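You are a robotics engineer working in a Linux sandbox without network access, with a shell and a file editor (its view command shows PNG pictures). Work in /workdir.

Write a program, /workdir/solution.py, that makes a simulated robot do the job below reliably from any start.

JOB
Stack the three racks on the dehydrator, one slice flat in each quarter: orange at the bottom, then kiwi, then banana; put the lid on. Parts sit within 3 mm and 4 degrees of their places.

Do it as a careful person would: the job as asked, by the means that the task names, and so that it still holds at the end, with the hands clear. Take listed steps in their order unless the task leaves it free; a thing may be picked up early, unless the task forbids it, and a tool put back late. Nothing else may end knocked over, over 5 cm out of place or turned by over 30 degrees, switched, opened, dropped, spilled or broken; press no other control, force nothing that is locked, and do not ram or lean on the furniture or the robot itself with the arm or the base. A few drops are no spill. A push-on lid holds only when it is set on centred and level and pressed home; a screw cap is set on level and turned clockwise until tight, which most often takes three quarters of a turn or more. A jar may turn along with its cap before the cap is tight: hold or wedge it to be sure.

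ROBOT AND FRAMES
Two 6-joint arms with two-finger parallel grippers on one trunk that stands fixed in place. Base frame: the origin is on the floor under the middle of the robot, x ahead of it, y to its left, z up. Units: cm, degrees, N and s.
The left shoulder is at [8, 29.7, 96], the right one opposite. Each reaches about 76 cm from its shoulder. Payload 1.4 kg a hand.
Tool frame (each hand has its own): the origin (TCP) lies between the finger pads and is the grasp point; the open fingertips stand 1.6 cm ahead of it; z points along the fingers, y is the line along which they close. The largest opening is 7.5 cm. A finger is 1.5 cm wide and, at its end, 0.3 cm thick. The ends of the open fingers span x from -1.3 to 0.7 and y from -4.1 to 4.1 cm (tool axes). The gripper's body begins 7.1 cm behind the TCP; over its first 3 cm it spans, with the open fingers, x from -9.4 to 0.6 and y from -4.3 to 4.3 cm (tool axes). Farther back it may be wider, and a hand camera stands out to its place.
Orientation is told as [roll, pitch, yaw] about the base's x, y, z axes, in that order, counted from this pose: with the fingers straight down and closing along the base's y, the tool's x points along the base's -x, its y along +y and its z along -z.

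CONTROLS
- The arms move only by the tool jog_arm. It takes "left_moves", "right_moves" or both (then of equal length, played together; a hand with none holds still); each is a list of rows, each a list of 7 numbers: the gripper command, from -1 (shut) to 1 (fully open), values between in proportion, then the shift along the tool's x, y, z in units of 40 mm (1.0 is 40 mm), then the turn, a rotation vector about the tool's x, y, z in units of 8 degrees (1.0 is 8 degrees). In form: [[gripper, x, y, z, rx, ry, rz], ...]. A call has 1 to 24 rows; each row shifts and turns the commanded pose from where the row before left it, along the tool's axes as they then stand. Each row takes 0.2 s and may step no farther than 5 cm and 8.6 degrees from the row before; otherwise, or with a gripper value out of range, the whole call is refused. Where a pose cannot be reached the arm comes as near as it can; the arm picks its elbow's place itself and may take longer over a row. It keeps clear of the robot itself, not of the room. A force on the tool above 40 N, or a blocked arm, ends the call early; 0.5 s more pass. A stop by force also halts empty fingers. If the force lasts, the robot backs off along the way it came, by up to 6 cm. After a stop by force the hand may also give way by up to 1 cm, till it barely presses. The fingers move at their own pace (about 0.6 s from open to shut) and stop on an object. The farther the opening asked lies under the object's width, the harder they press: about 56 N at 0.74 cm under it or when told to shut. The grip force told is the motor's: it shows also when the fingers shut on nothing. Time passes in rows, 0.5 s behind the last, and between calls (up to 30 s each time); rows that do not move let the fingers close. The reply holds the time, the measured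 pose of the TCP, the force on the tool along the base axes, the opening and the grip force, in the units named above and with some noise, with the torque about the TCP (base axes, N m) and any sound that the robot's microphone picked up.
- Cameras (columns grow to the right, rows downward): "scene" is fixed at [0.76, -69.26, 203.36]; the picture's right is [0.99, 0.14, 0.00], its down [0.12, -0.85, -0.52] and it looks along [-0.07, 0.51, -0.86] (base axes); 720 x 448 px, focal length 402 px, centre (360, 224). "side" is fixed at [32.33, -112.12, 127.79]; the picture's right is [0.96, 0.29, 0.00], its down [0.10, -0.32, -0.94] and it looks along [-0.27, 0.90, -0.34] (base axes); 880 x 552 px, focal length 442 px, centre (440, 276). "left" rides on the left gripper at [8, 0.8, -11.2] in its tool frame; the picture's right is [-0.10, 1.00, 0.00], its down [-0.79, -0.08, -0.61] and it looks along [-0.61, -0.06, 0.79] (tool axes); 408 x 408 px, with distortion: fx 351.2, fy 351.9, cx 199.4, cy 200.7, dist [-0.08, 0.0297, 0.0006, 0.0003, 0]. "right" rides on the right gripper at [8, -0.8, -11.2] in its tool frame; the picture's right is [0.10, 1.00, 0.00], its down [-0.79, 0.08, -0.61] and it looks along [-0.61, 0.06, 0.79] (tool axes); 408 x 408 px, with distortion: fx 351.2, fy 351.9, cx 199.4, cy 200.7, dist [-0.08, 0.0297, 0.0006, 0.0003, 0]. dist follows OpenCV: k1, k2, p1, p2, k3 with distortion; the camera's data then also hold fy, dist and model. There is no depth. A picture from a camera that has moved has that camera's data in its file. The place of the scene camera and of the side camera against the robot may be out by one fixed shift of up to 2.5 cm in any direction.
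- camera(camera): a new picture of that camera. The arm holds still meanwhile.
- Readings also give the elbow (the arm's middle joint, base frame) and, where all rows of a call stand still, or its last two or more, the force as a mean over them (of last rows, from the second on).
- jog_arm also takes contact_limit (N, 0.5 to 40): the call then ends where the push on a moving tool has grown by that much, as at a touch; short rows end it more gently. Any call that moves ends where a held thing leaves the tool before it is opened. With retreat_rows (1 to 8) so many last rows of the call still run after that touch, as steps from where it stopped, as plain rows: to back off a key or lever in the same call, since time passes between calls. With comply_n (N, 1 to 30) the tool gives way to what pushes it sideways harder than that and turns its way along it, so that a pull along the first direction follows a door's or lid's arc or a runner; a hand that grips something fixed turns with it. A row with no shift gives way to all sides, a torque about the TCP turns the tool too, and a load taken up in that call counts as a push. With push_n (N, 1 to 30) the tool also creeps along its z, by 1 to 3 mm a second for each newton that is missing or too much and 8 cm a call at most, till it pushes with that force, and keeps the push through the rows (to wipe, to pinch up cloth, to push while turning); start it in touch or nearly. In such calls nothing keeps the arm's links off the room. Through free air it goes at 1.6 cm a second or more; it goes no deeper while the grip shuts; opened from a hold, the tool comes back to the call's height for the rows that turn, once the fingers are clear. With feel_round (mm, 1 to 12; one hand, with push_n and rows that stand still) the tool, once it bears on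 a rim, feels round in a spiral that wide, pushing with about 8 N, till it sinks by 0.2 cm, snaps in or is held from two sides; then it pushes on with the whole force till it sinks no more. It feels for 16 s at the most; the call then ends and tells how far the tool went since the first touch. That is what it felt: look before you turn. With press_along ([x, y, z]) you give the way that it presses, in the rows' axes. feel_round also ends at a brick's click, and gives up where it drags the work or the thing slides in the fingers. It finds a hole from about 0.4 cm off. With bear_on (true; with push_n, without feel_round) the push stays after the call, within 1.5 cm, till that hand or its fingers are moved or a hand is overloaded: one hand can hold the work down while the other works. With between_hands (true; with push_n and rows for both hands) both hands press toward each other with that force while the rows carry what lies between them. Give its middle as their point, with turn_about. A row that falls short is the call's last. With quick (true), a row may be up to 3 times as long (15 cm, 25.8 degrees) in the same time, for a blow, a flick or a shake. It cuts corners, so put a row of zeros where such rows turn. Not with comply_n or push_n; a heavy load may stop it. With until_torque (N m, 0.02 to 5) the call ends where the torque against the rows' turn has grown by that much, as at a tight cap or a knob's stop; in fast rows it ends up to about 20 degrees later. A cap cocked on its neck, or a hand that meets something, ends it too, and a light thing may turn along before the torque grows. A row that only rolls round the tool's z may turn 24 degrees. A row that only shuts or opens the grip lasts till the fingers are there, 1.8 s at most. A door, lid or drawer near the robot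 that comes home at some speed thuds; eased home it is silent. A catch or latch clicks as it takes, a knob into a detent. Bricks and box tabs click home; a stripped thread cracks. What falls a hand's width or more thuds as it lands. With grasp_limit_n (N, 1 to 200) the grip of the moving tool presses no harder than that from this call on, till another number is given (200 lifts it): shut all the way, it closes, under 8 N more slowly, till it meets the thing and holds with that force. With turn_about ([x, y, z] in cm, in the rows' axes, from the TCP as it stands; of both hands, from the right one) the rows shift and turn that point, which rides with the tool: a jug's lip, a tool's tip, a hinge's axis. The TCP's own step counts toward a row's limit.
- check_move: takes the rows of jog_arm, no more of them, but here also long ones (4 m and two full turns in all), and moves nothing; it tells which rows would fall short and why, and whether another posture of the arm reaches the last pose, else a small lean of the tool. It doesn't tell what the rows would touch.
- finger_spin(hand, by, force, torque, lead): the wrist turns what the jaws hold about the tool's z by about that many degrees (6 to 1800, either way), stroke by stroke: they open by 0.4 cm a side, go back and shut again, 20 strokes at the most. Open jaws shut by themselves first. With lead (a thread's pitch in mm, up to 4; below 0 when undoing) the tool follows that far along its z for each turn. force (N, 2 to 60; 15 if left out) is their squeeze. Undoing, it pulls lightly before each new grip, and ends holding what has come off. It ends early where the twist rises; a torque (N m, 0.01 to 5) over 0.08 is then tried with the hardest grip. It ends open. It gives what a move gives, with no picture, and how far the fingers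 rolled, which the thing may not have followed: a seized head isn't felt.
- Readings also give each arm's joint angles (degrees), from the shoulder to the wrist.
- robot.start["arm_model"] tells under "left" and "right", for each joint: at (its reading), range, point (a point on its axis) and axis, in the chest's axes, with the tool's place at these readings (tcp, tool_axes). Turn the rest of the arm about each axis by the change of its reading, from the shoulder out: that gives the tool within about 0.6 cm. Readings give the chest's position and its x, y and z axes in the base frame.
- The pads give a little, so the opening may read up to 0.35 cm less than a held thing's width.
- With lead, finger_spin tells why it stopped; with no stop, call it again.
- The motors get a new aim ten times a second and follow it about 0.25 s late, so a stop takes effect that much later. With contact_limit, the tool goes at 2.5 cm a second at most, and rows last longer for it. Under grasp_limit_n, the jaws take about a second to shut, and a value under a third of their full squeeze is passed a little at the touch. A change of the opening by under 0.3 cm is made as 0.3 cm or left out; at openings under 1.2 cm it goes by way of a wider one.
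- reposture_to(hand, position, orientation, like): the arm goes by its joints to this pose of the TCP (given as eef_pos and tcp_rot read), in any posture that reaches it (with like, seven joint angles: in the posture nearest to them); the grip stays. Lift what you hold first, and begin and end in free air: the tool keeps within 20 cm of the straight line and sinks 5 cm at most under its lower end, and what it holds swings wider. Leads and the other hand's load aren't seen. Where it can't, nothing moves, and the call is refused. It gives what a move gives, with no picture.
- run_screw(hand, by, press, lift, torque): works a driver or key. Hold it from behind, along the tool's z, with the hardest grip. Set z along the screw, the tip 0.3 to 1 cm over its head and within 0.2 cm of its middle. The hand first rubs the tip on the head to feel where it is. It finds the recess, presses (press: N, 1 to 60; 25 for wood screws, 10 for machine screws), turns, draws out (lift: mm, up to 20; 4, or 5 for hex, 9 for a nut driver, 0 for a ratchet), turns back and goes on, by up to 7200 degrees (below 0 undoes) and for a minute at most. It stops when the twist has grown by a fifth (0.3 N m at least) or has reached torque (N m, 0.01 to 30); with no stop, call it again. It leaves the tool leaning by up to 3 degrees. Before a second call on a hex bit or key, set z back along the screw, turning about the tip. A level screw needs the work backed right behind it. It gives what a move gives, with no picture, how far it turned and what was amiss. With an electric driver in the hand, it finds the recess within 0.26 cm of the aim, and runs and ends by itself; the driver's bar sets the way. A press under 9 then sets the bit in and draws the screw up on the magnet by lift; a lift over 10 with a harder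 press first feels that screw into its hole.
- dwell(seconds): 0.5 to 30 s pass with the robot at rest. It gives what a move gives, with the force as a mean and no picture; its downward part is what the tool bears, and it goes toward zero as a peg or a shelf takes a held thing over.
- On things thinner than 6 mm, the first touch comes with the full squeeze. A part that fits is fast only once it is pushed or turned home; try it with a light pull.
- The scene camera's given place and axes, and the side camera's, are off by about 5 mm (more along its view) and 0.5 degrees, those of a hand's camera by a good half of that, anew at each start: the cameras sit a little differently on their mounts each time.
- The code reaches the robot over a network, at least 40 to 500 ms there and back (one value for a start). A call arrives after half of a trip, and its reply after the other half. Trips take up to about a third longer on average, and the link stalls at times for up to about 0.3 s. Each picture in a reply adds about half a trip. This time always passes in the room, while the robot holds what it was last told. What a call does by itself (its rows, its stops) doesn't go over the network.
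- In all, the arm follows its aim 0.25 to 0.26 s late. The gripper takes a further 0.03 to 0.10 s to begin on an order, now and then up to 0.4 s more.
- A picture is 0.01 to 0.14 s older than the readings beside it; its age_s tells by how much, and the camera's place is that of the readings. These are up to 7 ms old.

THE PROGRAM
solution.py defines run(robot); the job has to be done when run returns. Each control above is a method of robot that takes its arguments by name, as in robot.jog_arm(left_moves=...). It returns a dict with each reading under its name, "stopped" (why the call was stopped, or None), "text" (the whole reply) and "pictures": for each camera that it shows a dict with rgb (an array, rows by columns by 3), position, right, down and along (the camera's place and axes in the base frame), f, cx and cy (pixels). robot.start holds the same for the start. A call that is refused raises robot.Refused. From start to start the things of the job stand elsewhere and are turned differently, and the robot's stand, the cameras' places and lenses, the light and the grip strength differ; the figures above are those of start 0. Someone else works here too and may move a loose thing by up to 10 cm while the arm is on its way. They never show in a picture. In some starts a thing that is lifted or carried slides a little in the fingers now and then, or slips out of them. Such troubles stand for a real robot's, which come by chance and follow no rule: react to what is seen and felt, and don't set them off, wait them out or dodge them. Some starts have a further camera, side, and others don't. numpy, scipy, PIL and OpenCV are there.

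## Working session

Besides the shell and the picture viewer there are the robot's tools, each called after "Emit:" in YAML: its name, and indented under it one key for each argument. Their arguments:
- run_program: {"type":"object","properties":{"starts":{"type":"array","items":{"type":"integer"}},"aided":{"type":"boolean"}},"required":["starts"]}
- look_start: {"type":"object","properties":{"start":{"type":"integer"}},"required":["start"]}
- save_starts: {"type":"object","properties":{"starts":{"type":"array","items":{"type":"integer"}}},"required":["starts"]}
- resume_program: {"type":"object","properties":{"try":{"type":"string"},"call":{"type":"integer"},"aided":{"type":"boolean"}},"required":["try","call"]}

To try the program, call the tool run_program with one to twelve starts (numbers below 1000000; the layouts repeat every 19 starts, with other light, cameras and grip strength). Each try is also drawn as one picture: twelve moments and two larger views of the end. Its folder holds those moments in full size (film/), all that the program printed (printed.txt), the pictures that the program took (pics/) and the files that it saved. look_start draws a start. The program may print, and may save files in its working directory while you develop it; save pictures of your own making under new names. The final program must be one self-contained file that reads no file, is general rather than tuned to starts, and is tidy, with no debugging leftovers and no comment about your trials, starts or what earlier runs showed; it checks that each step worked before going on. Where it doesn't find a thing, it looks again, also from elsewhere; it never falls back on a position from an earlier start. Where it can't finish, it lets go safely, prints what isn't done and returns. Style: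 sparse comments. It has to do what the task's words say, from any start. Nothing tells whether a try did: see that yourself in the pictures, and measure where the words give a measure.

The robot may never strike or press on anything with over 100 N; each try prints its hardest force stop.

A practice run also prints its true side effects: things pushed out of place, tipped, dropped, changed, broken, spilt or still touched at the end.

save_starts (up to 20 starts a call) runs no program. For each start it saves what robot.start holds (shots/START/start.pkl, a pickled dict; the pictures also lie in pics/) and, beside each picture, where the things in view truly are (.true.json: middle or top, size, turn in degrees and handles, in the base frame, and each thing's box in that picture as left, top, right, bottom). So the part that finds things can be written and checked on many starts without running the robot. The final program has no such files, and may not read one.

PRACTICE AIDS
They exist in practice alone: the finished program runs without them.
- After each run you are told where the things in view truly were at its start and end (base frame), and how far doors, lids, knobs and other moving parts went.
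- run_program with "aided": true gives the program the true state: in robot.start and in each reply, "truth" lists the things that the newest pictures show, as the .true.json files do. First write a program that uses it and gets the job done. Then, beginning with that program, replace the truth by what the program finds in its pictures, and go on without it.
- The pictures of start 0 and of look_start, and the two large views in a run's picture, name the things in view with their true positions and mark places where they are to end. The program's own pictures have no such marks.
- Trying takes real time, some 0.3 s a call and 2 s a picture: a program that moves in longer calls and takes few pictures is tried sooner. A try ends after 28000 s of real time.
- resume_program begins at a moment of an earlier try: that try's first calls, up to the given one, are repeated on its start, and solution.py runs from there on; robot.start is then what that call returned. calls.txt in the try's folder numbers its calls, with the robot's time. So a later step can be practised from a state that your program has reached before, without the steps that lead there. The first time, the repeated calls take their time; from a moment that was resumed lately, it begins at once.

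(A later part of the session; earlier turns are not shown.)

```bash
cd /workdir && cat src/room.py src/table.py
```

```text
# ---------------------------------------------------------------- keeping clear of things

PAD = np.array([0.1, 0.0, 1.25])
FINGER_SECTIONS = np.array([[1.6, -0.42, 0.3], [-0.95, -2.2, 0.74], [-4.1, -4.8, 2.1], [-6.15, -9.4, 2.4]])
HAND = np.array([[8.7, 0, -12.1, 1.9], *[[x, 0, -12.1, 0.8] for x in (0, 1.5, 3, 4.5, 6)],
                 *[[x, y, -7.7, 1.6] for x in (-1, -4.4, -7.8) for y in np.linspace(-3.8, 3.8, 5)],
                 *[[-4.4, 0, z, 3.8] for z in (-11, -14)], [-4.4, 0, -16.6, 5.0]])


def fingers(gap):
    depths = np.array([1.6, 1.2, 0.8, 0.3, -0.3, -0.95, -1.6, -2.2, -2.8, -3.4, -4.1, -4.8, -5.5, -6.15])
    back, thick = (np.interp(-depths, -FINGER_SECTIONS[:, 0], FINGER_SECTIONS[:, k]) for k in (1, 2))
    return np.vstack([np.column_stack([x + 0 * depths, side * (gap / 2 + y + 0 * depths), depths])
                      for x in (0.65, back) for y in (0, thick) for side in (-1, 1)])


def grasp_pose(point, yaw, lean):
    """The pads round an upright line, with the lowest corner of the fingers level with a point on it."""
    tool = tool_pose((0, 0, 0), yaw, lean)
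    lowest = apply(tool, FINGER_BACK[:2])[:, 2].min()
    return shifted(tool, point - np.array([*apply(tool, PAD)[:2], lowest]))


def backed(tool, by):
    return tool @ pose(None, [0, 0, -by])


def shell(kind):
    """Points on the underside of a part, in its own axes."""
    if isinstance(kind, Fruit):
        return circle(kind.radius, -kind.origin, 12)
    steps = np.linspace(-HALF, HALF, 9)
    return np.array([[x, y, -kind.origin] for x in steps for y in steps])


class Room:
    """Everything that stands on the table, as upright solids."""

    def __init__(self, places, table):
        self.table = table
        rows = [[*apply(place.frame, [x, y, top]), *place.frame[:2, 0], half_x, half_y, radius, floor]
                for place in places for x, y, half_x, half_y, radius, top, floor in place.kind.solids]
        self.solids = np.array([[0, 0, table, 1, 0, 500, 500, 0, True], *rows], float)

    def distances(self, points):
        x, y, top, cos, sin, half_x, half_y, radius, _ = self.solids.T
        dx, dy = points[:, :1] - x, points[:, 1:2] - y
        u, v = abs(dx * cos + dy * sin) - half_x, abs(dy * cos - dx * sin) - half_y
        aside = np.hypot(np.maximum(u, 0), np.maximum(v, 0)) + np.minimum(np.maximum(u, v), 0) - radius
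        above = points[:, 2:] - top
        return np.hypot(np.maximum(aside, 0), np.maximum(above, 0)) + np.minimum(np.maximum(aside, above), 0)

    def hides(self, eye, point):
        """Whether something tall stands between a camera and a point."""
        distances = self.distances(np.linspace(point + 0.5 * UP, eye, 40))
        return bool((distances[:, self.solids[:, 2] > point[2] + 1.5] < 0.3).any())

    def clearance(self, arm, tool, gap=None, load=None):
        """The least distance from a hand, its forearm and its load to anything."""
        near = np.vstack([fingers(arm.gap if gap is None else gap), arm.load if load is None else load])
        links = arm.kin.frames(arm.kin.inverse(tool)[0])
        forearm = np.linspace(apply(links[2], arm.kin.points[3]), apply(links[2], arm.kin.points[2]), 6)
        balls = np.vstack([apply(tool, HAND[:, :3]), forearm])
        radii = np.concatenate([HAND[:, 3], np.full(6, 5.0)])
        return min((self.distances(apply(tool, near)) + self.solids[:, -1]).min(),
                   (self.distances(balls).min(axis=1) - radii).min())

    def route(self, arm, goal):
        """Poses that lead up, round the shoulder and down to a goal, no higher than need be."""
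        start, foot = arm.tool, arm.kin.foot * [1, 1, 0]
        floor = [min(2.0, self.clearance(arm, end) - 0.2) for end in (start, goal)]
        reach = min(0.3, arm.margin(start) - 0.2, arm.margin(goal) - 0.2)

        def drawn_in(tool):
            for _ in range(25):
                if arm.margin(tool) >= reach:
                    break
                tool = shifted(tool, turn(heading(tool[:3, 3] - foot)) @ [-0.7, 0, 0])
            return tool

        def line(a, b):
            count = math.ceil(distance(a, b)[0] / 2)
            return [between(a, b, (k + 1) / count) for k in range(count)]

        def arc(a, b):
            swivels = [heading(end[:3, 3] - foot) for end in (a, b)]
            a, b = (pose(turn(-swivel)) @ shifted(end, -foot) for end, swivel in zip((a, b), swivels))
            sweep = wrap(swivels[1] - swivels[0])
            far, angle = distance(a, b)
            count = math.ceil(max(math.hypot(far, math.radians(sweep) * max(a[0, 3], b[0, 3])) / 2.8, (angle + abs(sweep)) / 6.5, 1))
            return [drawn_in(pose(turn(swivels[0] + sweep * share), foot) @ between(a, b, share))
                    for share in np.arange(1, count + 1) / count]

        for height in self.table + np.arange(0, 40, 2.0):
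            if 0 < height - self.table and height <= min(start[2, 3], goal[2, 3]):
                continue
            tops = [drawn_in(shifted(end, UP * max(height - end[2, 3], 0))) for end in (start, goal)]
            legs = line(start, tops[0]), arc(*tops), line(tops[1], goal)
            needs = floor[0], 2.0, floor[1]
            if all(self.clearance(arm, tool) >= min(need, max(floor) + 1.5) and arm.margin(tool) >= reach - 0.3
                   for leg, need in zip(legs, needs) for tool in leg):
                return [tool for leg in legs for tool in leg]
        raise Trouble(f"the {arm.hand} arm has no free way")

    def viewpoints(self, arm, point, away, row=16.0, turned=0.0, slant=0.0):
        """Free poses from which the hand's camera has a point that far off, the steepest first."""
        ray = apply(arm.mount, away * np.array([0, -math.sin(math.radians(row)), math.cos(math.radians(row))]))
        radial, found = heading(point - arm.kin.foot), []
        for lean in range(-15, 50, 5):
            for yaw in (0, -15, 15, -30, 30):
                for stretch in (1.0, 0.85, 1.2, 1.45):
                    tool = tool_pose((0, 0, 0), radial + turned + yaw, lean)
                    eye = arm.mount[:3, 3]
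                    cost = abs(lean - slant) + 0.4 * abs(yaw) + 60 * abs(stretch - 1)
                    found.append((cost, shifted(tool, point - apply(tool, eye + stretch * (ray - eye)))))
        for _, tool in sorted(found, key=lambda entry: entry[0]):
            if arm.margin(tool) > 1 and self.clearance(arm, tool) > 2.5:
                yield tool


# ---------------------------------------------------------------- knowing where things are

class Table:
    """What the robot knows about the table, and the looking that keeps it up to date."""

    USUAL_HEIGHTS = (74, 78, 70, 82, 66)
    NEAR, FAR = np.array([29, 25, 0]), np.array([47, 23, 17])

    def __init__(self, robot):
        self.left, self.right = self.arms = [Arm(robot, hand) for hand in ("left", "right")]
        self.calibration = Calibration(self.arms, float(self.USUAL_HEIGHTS[0]))
        self.stack, self.loose, self.tray = [], [], None
        self.shots = {arm: [(robot.start["pictures"][arm.hand], arm.read, arm.gap)] for arm in self.arms}
        self.given_mounts = {arm: arm.mount for arm in self.arms}
        for arm in self.arms:
            self.find_mount(arm)

    @property
    def height(self):
        return self.calibration.table

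    @property
    def top(self):
        return self.stack[-1]

    def all(self, kind):
        return [place for place in self.loose if place.kind is kind]

    def slices(self):
        return [place for place in self.loose if isinstance(place.kind, Fruit)]

    def room(self, *without):
        places = self.stack + self.loose + [self.tray]
        return Room([place for place in places if place and place not in without], self.height)

    def over_stack(self, point, half=HALF):
        return np.abs(apply(inv(self.top.frame), point)[:2]).max() < half

    def find_mount(self, arm):
        mount, share = find_mount([shot[0] for shot in self.shots[arm]], self.given_mounts[arm], Arm.OPEN)
        note("mount", arm.hand, share, mount[:3, 3] - self.given_mounts[arm][:3, 3])
        if share > 0.4:
            arm.mount = mount

    # -- moving about

    def station(self, arm, swivel, out, up, lean):
        return pose(turn(swivel), arm.kin.foot * [1, 1, 0]) @ tool_pose((out, 0, self.height + up), 0, lean)

    def park(self, arm):
        goal = self.station(arm, 50 if arm is self.left else -50, 27, 25, 0)
        if distance(arm.tool, goal)[0] > 4:
            self.travel(arm, self.room().route(arm, goal))

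    def travel(self, arm, path):
        arm.lag = np.zeros(6)
        if arm.move(*path, step=3.3, rest=1):
            raise Trouble(f"the {arm.hand} arm was stopped on its way")
        arm.aim = between(arm.aim, arm.read, 0.3)

    def go(self, arm, goal):
        path = self.room().route(arm, goal)
        self.park(self.right if arm is self.left else self.left)
        self.travel(arm, path)

    def face(self, arm, point, away, **how):
        """Brings a hand's camera to look at a point."""
        room, arm.opening = self.room(), Arm.OPEN
        for tool in itertools.islice(room.viewpoints(arm, point, away, **how), 6):
            try:
                path = room.route(arm, tool)
            except Trouble:
                continue
            self.park(self.right if arm is self.left else self.left)
            return self.travel(arm, path)
        raise Trouble(f"the {arm.hand} camera finds no view")

    def nearer_arm(self, point):
        return min(self.arms, key=lambda arm: apart(arm.kin.foot, point))

    # -- measuring the square parts

    def sight(self, place, view, within=3.0):
        """Measures a part near where it is thought to be."""
        def guesses():
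            yield place.seen
            for _, frame in spot(place.kind, view, place.centre, within)[:4]:
                yield frame

        view = copy.copy(view)
        for other in self.slices():
            if apart(other.centre, place.centre) < 13 and other.centre[2] > place.centre[2]:
                view.hide_slice(other.kind, other.seen)
        others = [other for other in self.all(place.kind) + self.stack if other is not place and other.kind is place.kind]
        for guess in guesses():
            fit = place.kind.measure(view, guess)
            if (fit and abs(fit.frame[2, 3] - place.centre[2]) < 2.5
                    and all(np.linalg.norm((other.centre - fit.frame[:3, 3]) / [5, 5, 1.6]) > 1 for other in others)):
                return fit.turned_toward(place.yaw, 90)
        return None

    def learn(self, place, fit):
        place.sighting = fit.view.arm, fit.view.read, fit.local
        self.calibration.add(place, fit)
        for other in self.slices():
            if place is self.top and other.sighting and other.sighting[1] is fit.view.read and self.over_stack(other.centre):
                other.in_rack = on_ray(fit.eye, (inv(fit.local) @ other.sighting[2])[:3, 3], other.kind.origin)
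            if other.in_rack is None:
                other.frame[:3, 3] = *other.seen[:2, 3], self.height + other.height
            else:
                other.frame[:3, 3] = apply(self.top.frame, other.in_rack)

    def update(self, place, fit):
        """Takes in a sighting of a part that may lie on something else."""
        if tilt(fit.frame) < 3 and abs(fit.frame[2, 3] - self.height - place.height) < 0.8:
            return self.learn(place, fit)
        self.calibration.release(place)
        place.sighting, place.frame = (fit.view.arm, fit.view.read, fit.local), fit.frame
        note("askew", place.kind.name, fit.frame[:3, 3], tilt(fit.frame))

    def inspect(self, place, arm, ways=((24, 0, 0), (30, 25, 10), (20, -25, 15)), within=11.0):
        """Looks at a part, from elsewhere if need be. Gives the fit, or None if the part is not there."""
        for away, turned, slant in ways:
            self.face(arm, place.centre, away, row=10, turned=turned, slant=slant)
            view = arm.look()
            if place is self.top:
                self.notice_slices(view, place.centre, HALF)
            fit = self.sight(place, view, within)
            if fit:
                return fit
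        return None

    # -- the first survey

    def sweep(self, arm, swivels, ring):
        arm.opening = Arm.OPEN
        for swivel in swivels:
            self.go(arm, self.station(arm, swivel, *ring))
            self.shots[arm].append(arm.shoot())
            yield arm.view(*self.shots[arm][-1])

    def spread(self, view, height):
        """The middle of the patch of table that a picture shows."""
        return np.array([*(view.frame[:3, 3] + 30 * view.frame[:3, 2])[:2], self.height + height])

    def find_base(self):
        views = itertools.chain((arm.view(*self.shots[arm][0]) for arm in self.arms),
                                self.sweep(self.left, (-25, 0, 25, 50, -50), (33, 25, 8)),
                                self.sweep(self.right, (25, 0, -25), (33, 25, 8)))
        for view in views:
            for height in self.USUAL_HEIGHTS:
                centre = self.spread(view, Base.origin + height - self.height)
                for _, guess in spot(Base, view, centre, 28, least=0.45)[:2]:
                    fit = Base.measure(view, guess)
                    if fit and tilt(fit.frame) < 12:
                        self.calibration.table = fit.frame[2, 3] - Base.origin
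                        self.stack = [Place(Base, fit.frame)]
                        return self.learn(self.stack[0], fit)
        raise Trouble("the dehydrator was not found")

    def calibrate(self, arm):
        base, good = self.stack[0], 0
        for away, turned, slant in ((27, 0, 0), (22, 35, 10), (30, -35, 20), (20, 0, 25), (32, 15, 0), (25, -15, 30)):
            self.face(arm, base.centre, away, row=10, turned=turned, slant=slant)
            self.shots[arm].append(arm.shoot())
            fit = self.sight(base, arm.view(*self.shots[arm][-1]), 11)
            note("base", arm.hand, *((fit.share, fit.count, twist_between(base.frame, fit.frame)) if fit else ()))
            if fit:
                good += 1
                arm.cast = arm.cast * Base.cast(fit) ** (1 / good)
                self.learn(base, fit)
            if good == 4:
                break
        if not good:
            raise Trouble(f"the {arm.hand} camera cannot measure the dehydrator")
        self.find_mount(arm)
        self.calibration.solve()

    def is_free(self, point):
        """Whether a square part could stand there, within reach and clear of the known ones."""
        squares = [place for place in self.stack + self.loose if not isinstance(place.kind, Fruit)]
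        return (apart(self.nearer_arm(point).kin.foot, point) < 88
                and all(apart(place.centre, point) > 16 for place in squares))

    def gather(self, kind, views):
        """Finds parts of a kind in wide views. Gives the points that these leave in doubt, the likeliest first."""
        doubtful = []
        for view in views:
            for score, guess in spot(kind, view, self.spread(view, kind.origin + 0.1), 30, least=0.33)[:4]:
                if not self.is_free(guess[:3, 3]):
                    continue
                fit = kind.measure(view, guess)
                if not fit or tilt(fit.frame) > 6 or abs(fit.frame[2, 3] - guess[2, 3]) > 2.5:
                    doubtful.append((score, guess[:3, 3]))
                elif self.is_free(fit.frame[:3, 3]):
                    note("found", kind.name, score, fit.share, fit.count, fit.frame[:3, 3], tilt(fit.frame))
                    self.loose.append(Place(kind, fit.frame))
                    self.learn(self.loose[-1], fit)
        return [point for _, point in sorted(doubtful, key=lambda entry: -entry[0])]

    def collect(self, kind, count, views):
        """Gathers parts from wide views, and looks straight at doubtful points while some are missing."""
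        tried = []
        for point in self.gather(kind, views):
            if len(self.all(kind)) < count and len(tried) < 5 and self.is_free(point) and all(apart(point, t) > 6 for t in tried):
                tried.append(point)
                arm = self.nearer_arm(point)
                share = np.clip((apart(arm.kin.foot, point) - 38) / 25, 0, 1.25)
                note("doubt", kind.name, point)
                self.gather(kind, self.sweep(arm, [heading(point - arm.kin.foot)], self.NEAR + share * (self.FAR - self.NEAR)))

    def scan(self, arm, shift=0):
        swivels = (np.arange(-25, 80, 25) if arm is self.left else np.arange(25, -30, -25)) + shift
        return [*self.sweep(arm, swivels, self.FAR), *self.sweep(arm, swivels[::-1], self.NEAR)]

    def search(self, kind, count):
        """Sweeps the table again, from other places than before, until enough parts of a kind are known."""
        for arm, shift in ((self.left, 12), (self.right, -12), (self.left, -30), (self.right, 20)):
            if len(self.all(kind)) >= count:
                return
            views = self.scan(arm, shift)
            if isinstance(kind, Fruit):
                for view in views:
                    self.notice_slices(view, self.spread(view, 0), 26, forget=False)
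            else:
                self.collect(kind, count, views)

    def survey(self):
        self.find_base()
        self.calibrate(self.left)
        self.collect(Rack, 3, self.scan(self.left))
        self.calibrate(self.right)
        self.collect(Lid, 1, self.scan(self.right) + [self.left.view(*shot) for shot in self.shots[self.left]])
        views = [arm.view(*shot) for arm in self.arms for shot in self.shots[arm]]
        self.find_tray(views)
        for view in views:
            self.notice_slices(view, self.spread(view, 0), 26, forget=False)

    # -- the tray and the slices

    def find_tray(self, views):
        middle = np.array([*self.stack[0].centre[:2], self.height + 0.9])
        blue = known = 0
        for view in views:
            above = Overhead(view, middle, 60)
            blue, known = blue + Tray.colour(above.rgb) * above.known, known + above.known
        labels, count = ndimage.label(ndimage.binary_opening(blue > 0.4 * np.maximum(known, 1), iterations=2))
        if count:
            cells = np.argwhere(labels == 1 + np.bincount(labels.ravel())[1:].argmax())
            centre, size, angle = cv2.minAreaRect((cells * CELL).astype(np.float32))
            frame = pose(turn(angle), [*(above.corner[:2] + centre), self.height])
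            self.tray = Place(Tray(*np.array(size) / 2), frame) if len(cells) * CELL ** 2 > 100 else None
            note("tray", frame[:3, 3], angle, size)

    def slices_in(self, fruit, view, centre, half):
        """Measures the slices of a fruit on the table, the tray and the top rack. Gives their fits and heights."""
        eye, room = view.frame[:3, 3], Room(self.stack, self.height)
        in_rack = self.top.kind is Rack and self.over_stack(centre, HALF + half)
        for floor in (Tray.floor, self.top.height) if in_rack else (Tray.floor,):
            for _, guess in spot_slices(fruit, view, np.array([*centre[:2], self.height + floor + fruit.origin]), half):
                point = guess[:3, 3]
                if room.hides(eye, point) or np.linalg.norm(point - eye) > 48 or self.over_stack(point) != (floor > Tray.floor):
                    continue
                around = view.colours(apply(guess, circle(fruit.radius + 1.0, -fruit.origin)))
                bare = floor == Tray.floor and Tray.colour(around / 255).sum() < 0.25 * len(around)
                guess = shifted(guess, -UP * floor * bare)
                fit = fruit.measure(view, guess)
                if fit and abs(fit.frame[2, 3] - guess[2, 3]) < 2:
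                    yield fit, guess[2, 3] - self.height

    def notice_slices(self, view, centre, half, forget=True):
        """Updates the loose slices from a picture."""
        eye, room = view.frame[:3, 3], Room(self.stack, self.height)
        for fruit in FRUITS:
            missed = [place for place in self.all(fruit) if forget and abs(place.centre - centre)[:2].max() < half - 1
                      and view.shows(apply(place.frame, circle(fruit.radius + 0.5, 0))) and not room.hides(eye, place.centre)]
            for fit, height in self.slices_in(fruit, view, centre, half):
                twins = [place for place in self.all(fruit) if np.linalg.norm(place.centre - fit.frame[:3, 3]) < 1.4 * fruit.radius]
                place = twins[0] if twins else Place(fruit, fit.frame)
                if not twins:
                    self.loose.append(place)
                if forget or not place.sighting or np.linalg.norm(fit.local[:3, 3]) < np.linalg.norm(place.sighting[2][:3, 3]):
                    place.sighting, place.height, place.in_rack = (view.arm, view.read, fit.local), height, None
                    place.put(pose(None, [*fit.frame[:2, 3], self.height + height]))
                missed = [other for other in missed if other is not place]
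            for place in missed:
                note("forget", fruit.name, place.centre)
            self.loose = [place for place in self.loose if place not in missed]
```

```bash
cd /workdir && cat src/plan.py src/job.py
```

```text
# ---------------------------------------------------------------- choosing how to hold a part

LEANS = np.arange(0, 58, 4)
YAWS = np.arange(0, 360, 10)
RELEASE, PRESS = 0.6, 0.8
NO_LOAD = np.zeros((0, 3))

Move = collections.namedtuple("Move", "merit arm part target yaw lean")


def grasp_on(kind, frame, yaw, lean):
    return frame @ grasp_pose(kind.hold * UP, yaw, lean)


def merit(room, arm, tool, gap, rise):
    """How well a hand can work at a pose and rise from it; minus infinity where it cannot."""
    aside = abs(wrap(heading(tool[:3, 1]) - 90 - heading(tool[:3, 3] - arm.kin.foot)))
    if aside > 75 or arm.kin.margin(tool) < -3:
        return -math.inf
    margin = min(arm.margin(tool), arm.margin(shifted(tool, rise * UP)))
    clear = room.clearance(arm, tool, gap, NO_LOAD) if margin > 0.3 else 0
    return 0.25 * min(margin, 4) + 3 * min(clear, 1.0) - aside / 100 if clear > 0.2 else -math.inf


def best(moves):
    return max((move for move in moves if move), key=lambda move: move.merit, default=None)


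class Target:
    """Where a part is to go, told from the thing that will bear it."""

    def __init__(self, kind, support, local, exact=True):
        self.kind, self.support, self.local, self.exact = kind, support, local, exact
        self.hover = Rack.top + 1.2 if isinstance(kind, Fruit) else 2.4
        self.opening = kind.width + (RELEASE if isinstance(kind, Fruit) else kind.spare)

    @property
    def frame(self):
        return self.support.frame @ self.local

    @property
    def centre(self):
        return self.frame[:3, 3]

    def place(self):
        return Place(self.kind, self.frame, self.support.height + self.local[2, 3])


class Planner:
    """Rates the ways to take parts to targets while nothing moves."""

    def __init__(self, table):
        self.table = table
        self.merits = functools.lru_cache(maxsize=None)(self.merits)

    def merits(self, arm, where, without):
        kind, room = where.kind, self.table.room(without)
        gap, rise = (where.opening, where.hover) if isinstance(where, Target) else (kind.width + kind.spare, 1.5)
        return np.array([[merit(room, arm, grasp_on(kind, where.frame, yaw, lean), gap, rise) for yaw in YAWS] for lean in LEANS])

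    def is_free(self, target, part):
        points = apply(target.frame, shell(part.kind) + UP * (0.3 if isinstance(part.kind, Fruit) else 1.0))
        return self.table.room(part).distances(points).min() > 0.2

    def move(self, part, target):
        """The best grasp, by either hand, that serves both to pick a part up and to put it down."""
        round_part, moves = isinstance(part.kind, Fruit), []
        fold = 1 if round_part else len(YAWS) // 4
        cost = abs(LEANS - 12) / 30 + target.exact * np.where(LEANS > 42, math.inf, np.maximum(LEANS - 28, 0) / 10)
        for arm in self.table.arms if self.is_free(target, part) else ():
            picks = self.merits(arm, part, part if round_part else None)
            if np.isfinite(picks).any():
                puts = self.merits(arm, target, part if apart(part.centre, target.centre) < 25 - 15 * round_part else None)
                puts = np.tile(puts.reshape(len(LEANS), -1, fold).max(axis=1), len(YAWS) // fold)
                total = picks + puts - cost[:, None]
                row, column = np.unravel_index(total.argmax(), total.shape)
                moves.append(Move(total[row, column], arm, part, target, YAWS[column], LEANS[row]))
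        return best(move for move in moves if np.isfinite(move.merit))

    def relay(self, part, stops, targets):
        """The first leg of the best way to any of the targets by way of a stop."""
        moves = []
        for stop in stops:
            first = self.move(part, stop)
            rested = stop.place()
            second = first and best(self.move(rested, target) for target in targets)
            if second:
                moves.append(first._replace(merit=min(first.merit + 2, second.merit)))
        return best(moves)

    def pull(self, part):
        """The best way to draw a part closer, a rack by its near wall, the lid by its top: arm, pose and shift."""
        arm, found = self.table.nearer_arm(part.centre), []
        walled = part.kind is Rack
        room, others = self.table.room(), self.table.room(part)
        toward = heading(arm.kin.foot - part.centre)
        wanted = np.clip(apart(arm.kin.foot, part.centre) - 56, 6, 18)
        for aside in range(-40, 41, 10):
            way = turn(toward + aside)[:, 0]
            lengths = np.arange(0.5, wanted + 0.5, 0.5)
            free = [others.distances(apply(shifted(part.frame, length * way + 1.5 * UP), shell(part.kind))).min() > 0.4 for length in lengths]
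            length = np.cumprod(free).sum() / 2
            wall = 8.6 / np.abs(way @ part.frame[:3, :2]).max()
            for lean, inside, depth in itertools.product((28, 36, 44, 50, 55), (1.4, 2, 2.6, 3.2, 3.8), (1.2, 2.0) if walled else (0,)):
                point = part.centre + (wall - inside) * way + (part.kind.top - depth) * UP
                tool = grasp_pose(point, heading(point - arm.kin.foot), lean)
                worth = min(merit(room, arm, tool, part.kind.claw, depth + 1),
                            merit(others, arm, shifted(tool, length * way), part.kind.claw, 0))
                if length >= 1 and np.isfinite(worth):
                    gain = length * math.cos(math.radians(aside))
                    slack = walled * (inside - (depth - 0.3) * math.tan(math.radians(lean)))
                    found.append((worth + gain / 2 + depth - lean / 30 - slack, arm, tool, (length + slack) * way))
        return max(found, key=lambda entry: entry[0], default=None)


# ---------------------------------------------------------------- handling the parts

class Job(Table):
    SEATS = {Base: 0.87, Rack: 3.3}

    def __init__(self, robot):
        super().__init__(robot)
        self.bays, self.hints = [], []

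    # -- picking up

    def glimpse(self, part, view):
        """Whether a picture shows a part; what it shows is taken in."""
        before = part.sighting
        if isinstance(part.kind, Fruit):
            self.notice_slices(view, part.centre, 12)
            fit = self.over_stack(part.centre) and self.sight(self.top, view)
            if fit:
                self.learn(self.top, fit)
        else:
            fit = self.sight(part, view, 11)
            if fit:
                self.update(part, fit)
        return part.sighting is not before

    def revisit(self, part, arm):
        """Looks for a part from farther off, and forgets it if it is not there."""
        for away, turned in ((22, 0), (28, 25), (20, -25)):
            self.face(arm, part.centre, away, row=10, turned=turned)
            if self.glimpse(part, arm.look()):
                return True
            if part not in self.loose:
                break
        self.forget(part)
        self.hints.append(part.centre)
        return False

    def forget(self, part):
        self.calibration.release(part)
        self.loose = [place for place in self.loose if place is not part]

    def approach(self, arm, part, hover, opening):
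        """Goes to a pose near a part and makes sure that the part is still where it was."""
        planned, arm.opening = part.frame.copy(), opening
        self.go(arm, hover)
        if not self.glimpse(part, arm.look()):
            note("unseen", part.kind.name)
            if not self.revisit(part, arm):
                raise Trouble(f"the {part.kind.name} is gone from its place")
            arm.opening = opening
            self.go(arm, hover)
        far, angle = distance(planned, part.frame)
        if far > 1.0 or angle > 6:
            raise Trouble(f"the {part.kind.name} lies elsewhere")

    def take(self, arm, part, yaw, lean):
        kind = part.kind
        self.approach(arm, part, backed(grasp_on(kind, part.frame, yaw, lean), 6), kind.width + kind.spare)
        frame = part.likely
        goal = grasp_on(kind, frame, yaw, lean)
        note("seen", kind.name, twist_between(part.frame, part.seen), check(part.seen, kind))
        self.reach(arm, backed(goal, 1.8), 0.2)
        self.reach(arm, goal, 0.12, step=0.6)
        note("at grasp", twist_between(arm.tool, goal), "lag", arm.lag, "F", arm.reply[f"{arm.hand}_ft_force"])
        gap = arm.grip(kind.clasp, kind.squeeze)
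        note("grip", gap, arm.reply[f"{arm.hand}_grasp_force"])
        if not arm.holds or gap > kind.width + 0.4:
            arm.grip(kind.width + kind.spare)
            arm.move(backed(goal, 4))
            raise Trouble(f"the fingers missed the {kind.name}")
        if not isinstance(kind, Fruit) and part.height == kind.origin and tilt(part.frame) < 3:
            self.bays.append(Place(kind, part.frame))
        self.forget(part)
        held = inv(arm.tool) @ frame @ pose(turn(yaw if isinstance(kind, Fruit) else 0))
        held[:3, 3] -= apply(held, kind.hold * UP)[1] * np.eye(3)[1]
        arm.held = part, held
        if arm.move(shifted(goal, 1.5 * UP), step=0.8):
            raise Trouble(f"the {kind.name} could not be lifted")

    def reach(self, arm, goal, within, step=1.5):
        if arm.move(goal, step=step, rest=1):
            raise Trouble(f"the {arm.hand} arm was stopped")
        arm.settle(goal, within)

    # -- putting down

    def measure_load(self, arm, view):
        """Finds how the part now sits in the fingers."""
        part, held = arm.held
        if not arm.holds:
            raise Trouble(f"the {part.kind.name} slipped out")
        guess = arm.tool @ held
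        if isinstance(part.kind, Fruit):
            fit = part.kind.measure(view, guess, arm.gap)
        else:
            fit = part.kind.measure(view, guess)
            fit = fit and fit.turned_toward(heading(guess[:3, 0]), part.kind.period)
        note("load", *((fit.share, fit.count, twist_between(guess, fit.frame)) if fit else ("none",)), check(fit.frame if fit else guess, part.kind))
        if fit and distance(guess, fit.frame)[0] < 2:
            seen = arm.mount @ fit.local
            if isinstance(part.kind, Fruit):
                # A slice's distance from the camera is less sure than its bearing.
                ray = seen[:3, 3] - arm.mount[:3, 3]
                ray /= np.linalg.norm(ray)
                seen = shifted(seen, -0.7 * ray * np.clip((seen - held)[:3, 3] @ ray, -0.35, 0.35))
                if distance(seen, held)[1] < 5:
                    seen[:3, :3] = held[:3, :3]
            arm.held = part, seen

    def put_yaw(self, arm, target):
        room, held = self.room(), inv(arm.held[1])
        yaws = range(0, 360, 5 if isinstance(target.kind, Fruit) else 90)
        worth, yaw = max((merit(room, arm, target.frame @ pose(turn(yaw)) @ held, target.opening, target.hover), yaw) for yaw in yaws)
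        if not np.isfinite(worth):
            raise Trouble(f"the {target.kind.name} cannot be put down as it is held")
        return pose(turn(yaw))

    def put(self, arm, target):
        part, spin = arm.held[0], self.put_yaw(arm, target)
        self.go(arm, shifted(target.frame @ spin @ inv(arm.held[1]), target.hover * UP))
        view = arm.look()
        self.measure_load(arm, view)
        frame = target.frame
        if isinstance(part.kind, Fruit):
            if target.support is self.top:
                view.hide_slice(part.kind, arm.tool @ arm.held[1])
                fit = self.sight(self.top, view, 11)
                note("rack", *((fit.share, fit.count, twist_between(self.top.frame, fit.frame)) if fit else ("none",)))
                if fit:
                    before = self.top.frame
                    self.learn(self.top, fit)
                    if distance(before, self.top.frame)[0] > 1:
                        raise Trouble("the dehydrator stands elsewhere")
                    frame = levelled(self.top.seen @ target.local)
            self.lay(arm, frame @ spin @ inv(arm.held[1]), target)
        else:
            self.seat(arm, frame @ spin @ inv(arm.held[1]), target)
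        return part

    def let_go(self, arm, target):
        part, held = arm.held
        part.height, part.sighting, part.in_rack = target.place().height, None, None
        part.put(pose(None, (arm.tool @ held)[:3, 3]) if isinstance(part.kind, Fruit) else arm.tool @ held)
        self.loose.append(part)
        arm.held = None
        arm.grip(target.opening)
        arm.move(shifted(arm.tool, (target.hover + 0.5) * UP), step=1.5, rest=1)

    def lay(self, arm, goal, target):
        arm.settle(shifted(goal, target.hover * UP), 0.3)
        self.reach(arm, shifted(goal, 0.7 * UP), 0.15)
        self.reach(arm, shifted(goal, 0.12 * UP), 0.1, step=0.4)
        note("at put", twist_between(arm.tool, goal), "F", arm.reply[f"{arm.hand}_ft_force"], told_near(arm.tool @ arm.held[1], target.kind))
        self.let_go(arm, target)

    def seat(self, arm, goal, target):
        self.reach(arm, shifted(goal, 1.4 * UP), 0.12)
        for limit in (6, 12, 18):
            stopped = arm.move(shifted(goal, -0.4 * UP), step=0.25, rest=1, contact_limit=limit)
            note("lower", twist_between(goal, arm.tool), arm.tool[2, 3] - goal[2, 3], "F", arm.reply[f"{arm.hand}_ft_force"])
            if not stopped or arm.tool[2, 3] < goal[2, 3] + 0.15:
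                break
        if arm.tool[2, 3] > goal[2, 3] + 1.3 or not arm.holds:
            raise Trouble(f"the {target.kind.name} did not go down")
        self.let_go(arm, target)

    def carry(self, move):
        note("MOVE", move.part.kind.name, move.arm.hand, move.merit, "lean", move.lean, move.part.centre, "to", move.target.centre, move.target.exact)
        self.take(move.arm, move.part, move.yaw, move.lean)
        self.put(move.arm, move.target)

    def recover(self):
        """Frees the hands after a step that failed."""
        for arm in self.arms:
            if arm.held and arm.holds:
                part = arm.held[0]
                try:
                    arm.move(shifted(arm.tool, 2 * UP))
                    self.put(arm, Target(part.kind, part, np.eye(4), exact=False))
                except Trouble:
                    if arm.holds:
                        arm.move(pose(arm.tool[:3, :3], [*arm.tool[:2, 3], self.height + 1.5]), step=0.5, contact_limit=8)
            if arm.held:
                note("lost", arm.held[0].kind.name, arm.tool[:3, 3])
                self.hints.append((arm.tool @ arm.held[1])[:3, 3])
                arm.held = None
                arm.grip(min(arm.gap + 1.5, Arm.OPEN))
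            if self.room().clearance(arm, arm.tool) < 2:
                arm.move(shifted(arm.tool, 3 * UP))

    def persist(self, step, tries):
        """Repeats a step until it says that its work is done."""
        for _ in range(tries):
            try:
                if step():
                    return
            except Trouble as trouble:
                note("TROUBLE", trouble)
                self.recover()
        raise Trouble("too many tries failed")

    def account_for(self, kind, count):
        """Looks where parts were lost, and then everywhere, until enough of a kind are known."""
        while self.hints and len(self.all(kind)) < count:
            point = self.hints.pop()
            point = np.array([*point[:2], self.top.centre[2] if self.over_stack(point) else self.height + 1])
            for away, turned in ((26, 0), (32, 30), (26, -30)):
                if len(self.all(kind)) < count:
                    arm = self.nearer_arm(point)
                    self.face(arm, point, away, row=10, turned=turned)
                    view = arm.look()
                    if isinstance(kind, Fruit):
                        self.notice_slices(view, point, 18)
                    else:
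                        self.gather(kind, [view])
        self.search(kind, count)
        if not self.all(kind):
            raise Trouble(f"no {kind.name} was found")

    # -- the racks and the lid

    def draw_closer(self, part, arm, hook, shift):
        note("PULL", part.centre, shift, tilt(pose(hook[:3, :3] @ FINGERS_DOWN)))
        planned = part.frame.copy()
        self.approach(arm, part, shifted(backed(hook, 3), 2.5 * UP), part.kind.claw)
        hook = shifted(hook, part.centre - planned[:3, 3])
        if part.kind is Rack:
            self.reach(arm, shifted(hook, 2.2 * UP), 0.3)
            self.reach(arm, hook, 0.3)
        else:
            self.reach(arm, shifted(hook, 0.5 * UP), 0.2)
            hook = shifted(hook, -PRESS * UP)
            arm.move(hook, step=0.4, rest=2)
            note("pressed", arm.tool[:3, 3] - hook[:3, 3], arm.reply[f"{arm.hand}_mean force"])
        arm.move(shifted(hook, shift), step=0.8, rest=1, contact_limit=20)
        note("pulled", arm.tool[:3, 3] - hook[:3, 3], arm.reply[f"{arm.hand}_ft_force"])
        self.calibration.release(part)
        part.sighting, part.frame = None, shifted(part.frame, (arm.tool[:3, 3] - hook[:3, 3]) * [0.9, 0.9, 0])
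        way = shift / np.linalg.norm(shift)
        arm.move(shifted(arm.tool, -0.6 * way), shifted(arm.tool, 3.5 * UP - 0.6 * way), step=1.5)

    def sits(self, part, seat):
        """Whether a part has sunk into its seat all round."""
        rim = apply(inv(seat.local) @ inv(self.top.seen) @ part.seen, circle(HALF, 0, 4))
        note("sits", rim.mean(axis=0), rim[:, 2], told_near(part.frame, part.kind), told_near(self.stack[0].frame, Base))
        return rim[:, 2].max() < 0.42 and np.linalg.norm(rim.mean(axis=0)) < 0.6

    def check_top(self):
        fit = self.inspect(self.top, self.left)
        if not fit:
            raise Trouble(f"the {self.top.kind.name} on top cannot be seen")
        self.learn(self.top, fit)

    def add(self, kind):
        """One step toward the next rack or the lid. True once it sits on the stack."""
        self.account_for(kind, 1)
        rise = self.SEATS[self.top.kind] + kind.origin - Rack.origin
        seat, planner = Target(kind, self.top, pose(None, rise * UP)), Planner(self)
        parts = sorted(self.all(kind), key=lambda part: apart(self.left.kin.foot, part.centre))
        for part in parts:
            if self.over_stack(part.centre, 14):
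                if not self.revisit(part, self.left):
                    return False
                if self.sits(part, seat):
                    self.loose = [place for place in self.loose if not self.over_stack(place.centre)]
                    self.stack.append(part)
                    return True
                parts = [part]
                break
        stops = [Target(kind, bay, pose(None, UP * (kind.origin - bay.height)), exact=False) for bay in self.bays]
        if self.tray and kind is Lid:
            stops.append(Target(kind, self.tray, pose(None, UP * (kind.origin + Tray.floor)), exact=False))
        if self.over_stack(parts[0].centre, 14):
            move = planner.relay(parts[0], stops, [seat]) or planner.move(parts[0], seat)
        else:
            move = best(planner.move(part, seat) for part in parts)
            if not move and kind is Lid:
                move = planner.relay(parts[0], stops, [seat])
        if move:
            self.carry(move)
            if move.target is not seat:
                self.check_top()
                self.revisit(move.part, self.nearer_arm(move.part.centre))
            return False
        pulls = [(planner.pull(part), part) for part in parts]
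        pulls = [(*pull, part) for pull, part in pulls if pull]
        if not pulls:
            raise Trouble(f"the {kind.name} is out of reach")
        _, arm, hook, shift, part = max(pulls, key=lambda entry: entry[0])
        self.draw_closer(part, arm, hook, shift)
        self.revisit(part, arm)
        return False

    # -- the slices

    def tray_stops(self, fruit, part, planner):
        """Free spots on the tray that lie well for both arms."""
        if not self.tray:
            return []
        spans = [np.arange(-half, half, 1.0) for half in self.tray.kind.half - fruit.radius - 1.6]
        spots = np.array([[x, y, Tray.floor + fruit.origin] for x in spans[0] for y in spans[1]])
        points = apply(self.tray.frame, spots)
        cost = sum(np.maximum(np.linalg.norm((points - arm.kin.foot)[:, :2], axis=1) - easy, 0) ** 2
                   for arm, easy in ((self.left, 45), (self.right, 56)))
        stops = []
        for index in np.argsort(cost):
            if (len(stops) < 4 and all(apart(points[index], stop.centre) > 3 for stop in stops)
                    and all(apart(points[index], other.centre) > fruit.radius + other.kind.radius + 1.5 for other in self.slices())):
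                stops.append(Target(fruit, self.tray, pose(None, spots[index]), exact=False))
        return stops

    def fill(self, fruit):
        """One step toward a full top rack. True once each quarter has its slice."""
        quarters = [Target(fruit, self.top, pose(None, quarter + fruit.origin * UP)) for quarter in Rack.quarters]

        def lying_in(quarter):
            return [part for part in self.all(fruit) if np.linalg.norm(part.centre - quarter.centre) < self.tolerance]

        if all(map(lying_in, quarters)):
            self.check_top()
            note("FINAL", *[(part.centre - quarter.centre) * 10 for quarter in quarters for part in self.all(fruit) if apart(part.centre, quarter.centre) < 2])
            if all(map(lying_in, quarters)):
                return True
        self.account_for(fruit, 4)
        planner = Planner(self)
        empty = [quarter for quarter in quarters if not lying_in(quarter)]
        laid = [part for quarter in quarters for part in lying_in(quarter)]
        parts = [part for part in self.all(fruit) if part not in laid]
        strays = [part for part in parts if self.over_stack(part.centre)]
        if strays:
            self.tolerance += 0.04
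            move = best(planner.move(part, quarter) for part in strays for quarter in empty)
        else:
            moves = [[planner.move(part, quarter) for quarter in empty] for part in parts]
            scores = np.array([[move.merit if move else -5 for move in row] for row in moves]).reshape(len(parts), len(empty))
            move = best(moves[i][j] for i, j in zip(*optimize.linear_sum_assignment(-scores)))
        if not move or move.merit < 3:
            relays = [planner.relay(part, self.tray_stops(fruit, part, planner), empty) for part in strays or parts]
            move = best([move, *(relay._replace(merit=relay.merit - 1) for relay in relays if relay)])
        move = move or best(planner.move(part, quarter) for part in laid for quarter in empty)
        if not move:
            raise Trouble(f"no {fruit.name} slice can be brought to its quarter")
        self.carry(move)
        view = move.arm.look()
        if not self.glimpse(move.part, view):
            note("unseen after put")
            self.revisit(move.part, move.arm)
        note("laid", (move.part.centre - move.target.centre) * 10, "true", true_offset(move.part.frame, fruit))
        return False

    def do(self):
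        self.survey()
        for fruit in FRUITS:
            self.check_top()
            self.persist(lambda: self.add(Rack), 10)
            self.tolerance = 0.3
            self.persist(lambda: self.fill(fruit), 20)
        self.persist(lambda: self.add(Lid), 10)
```

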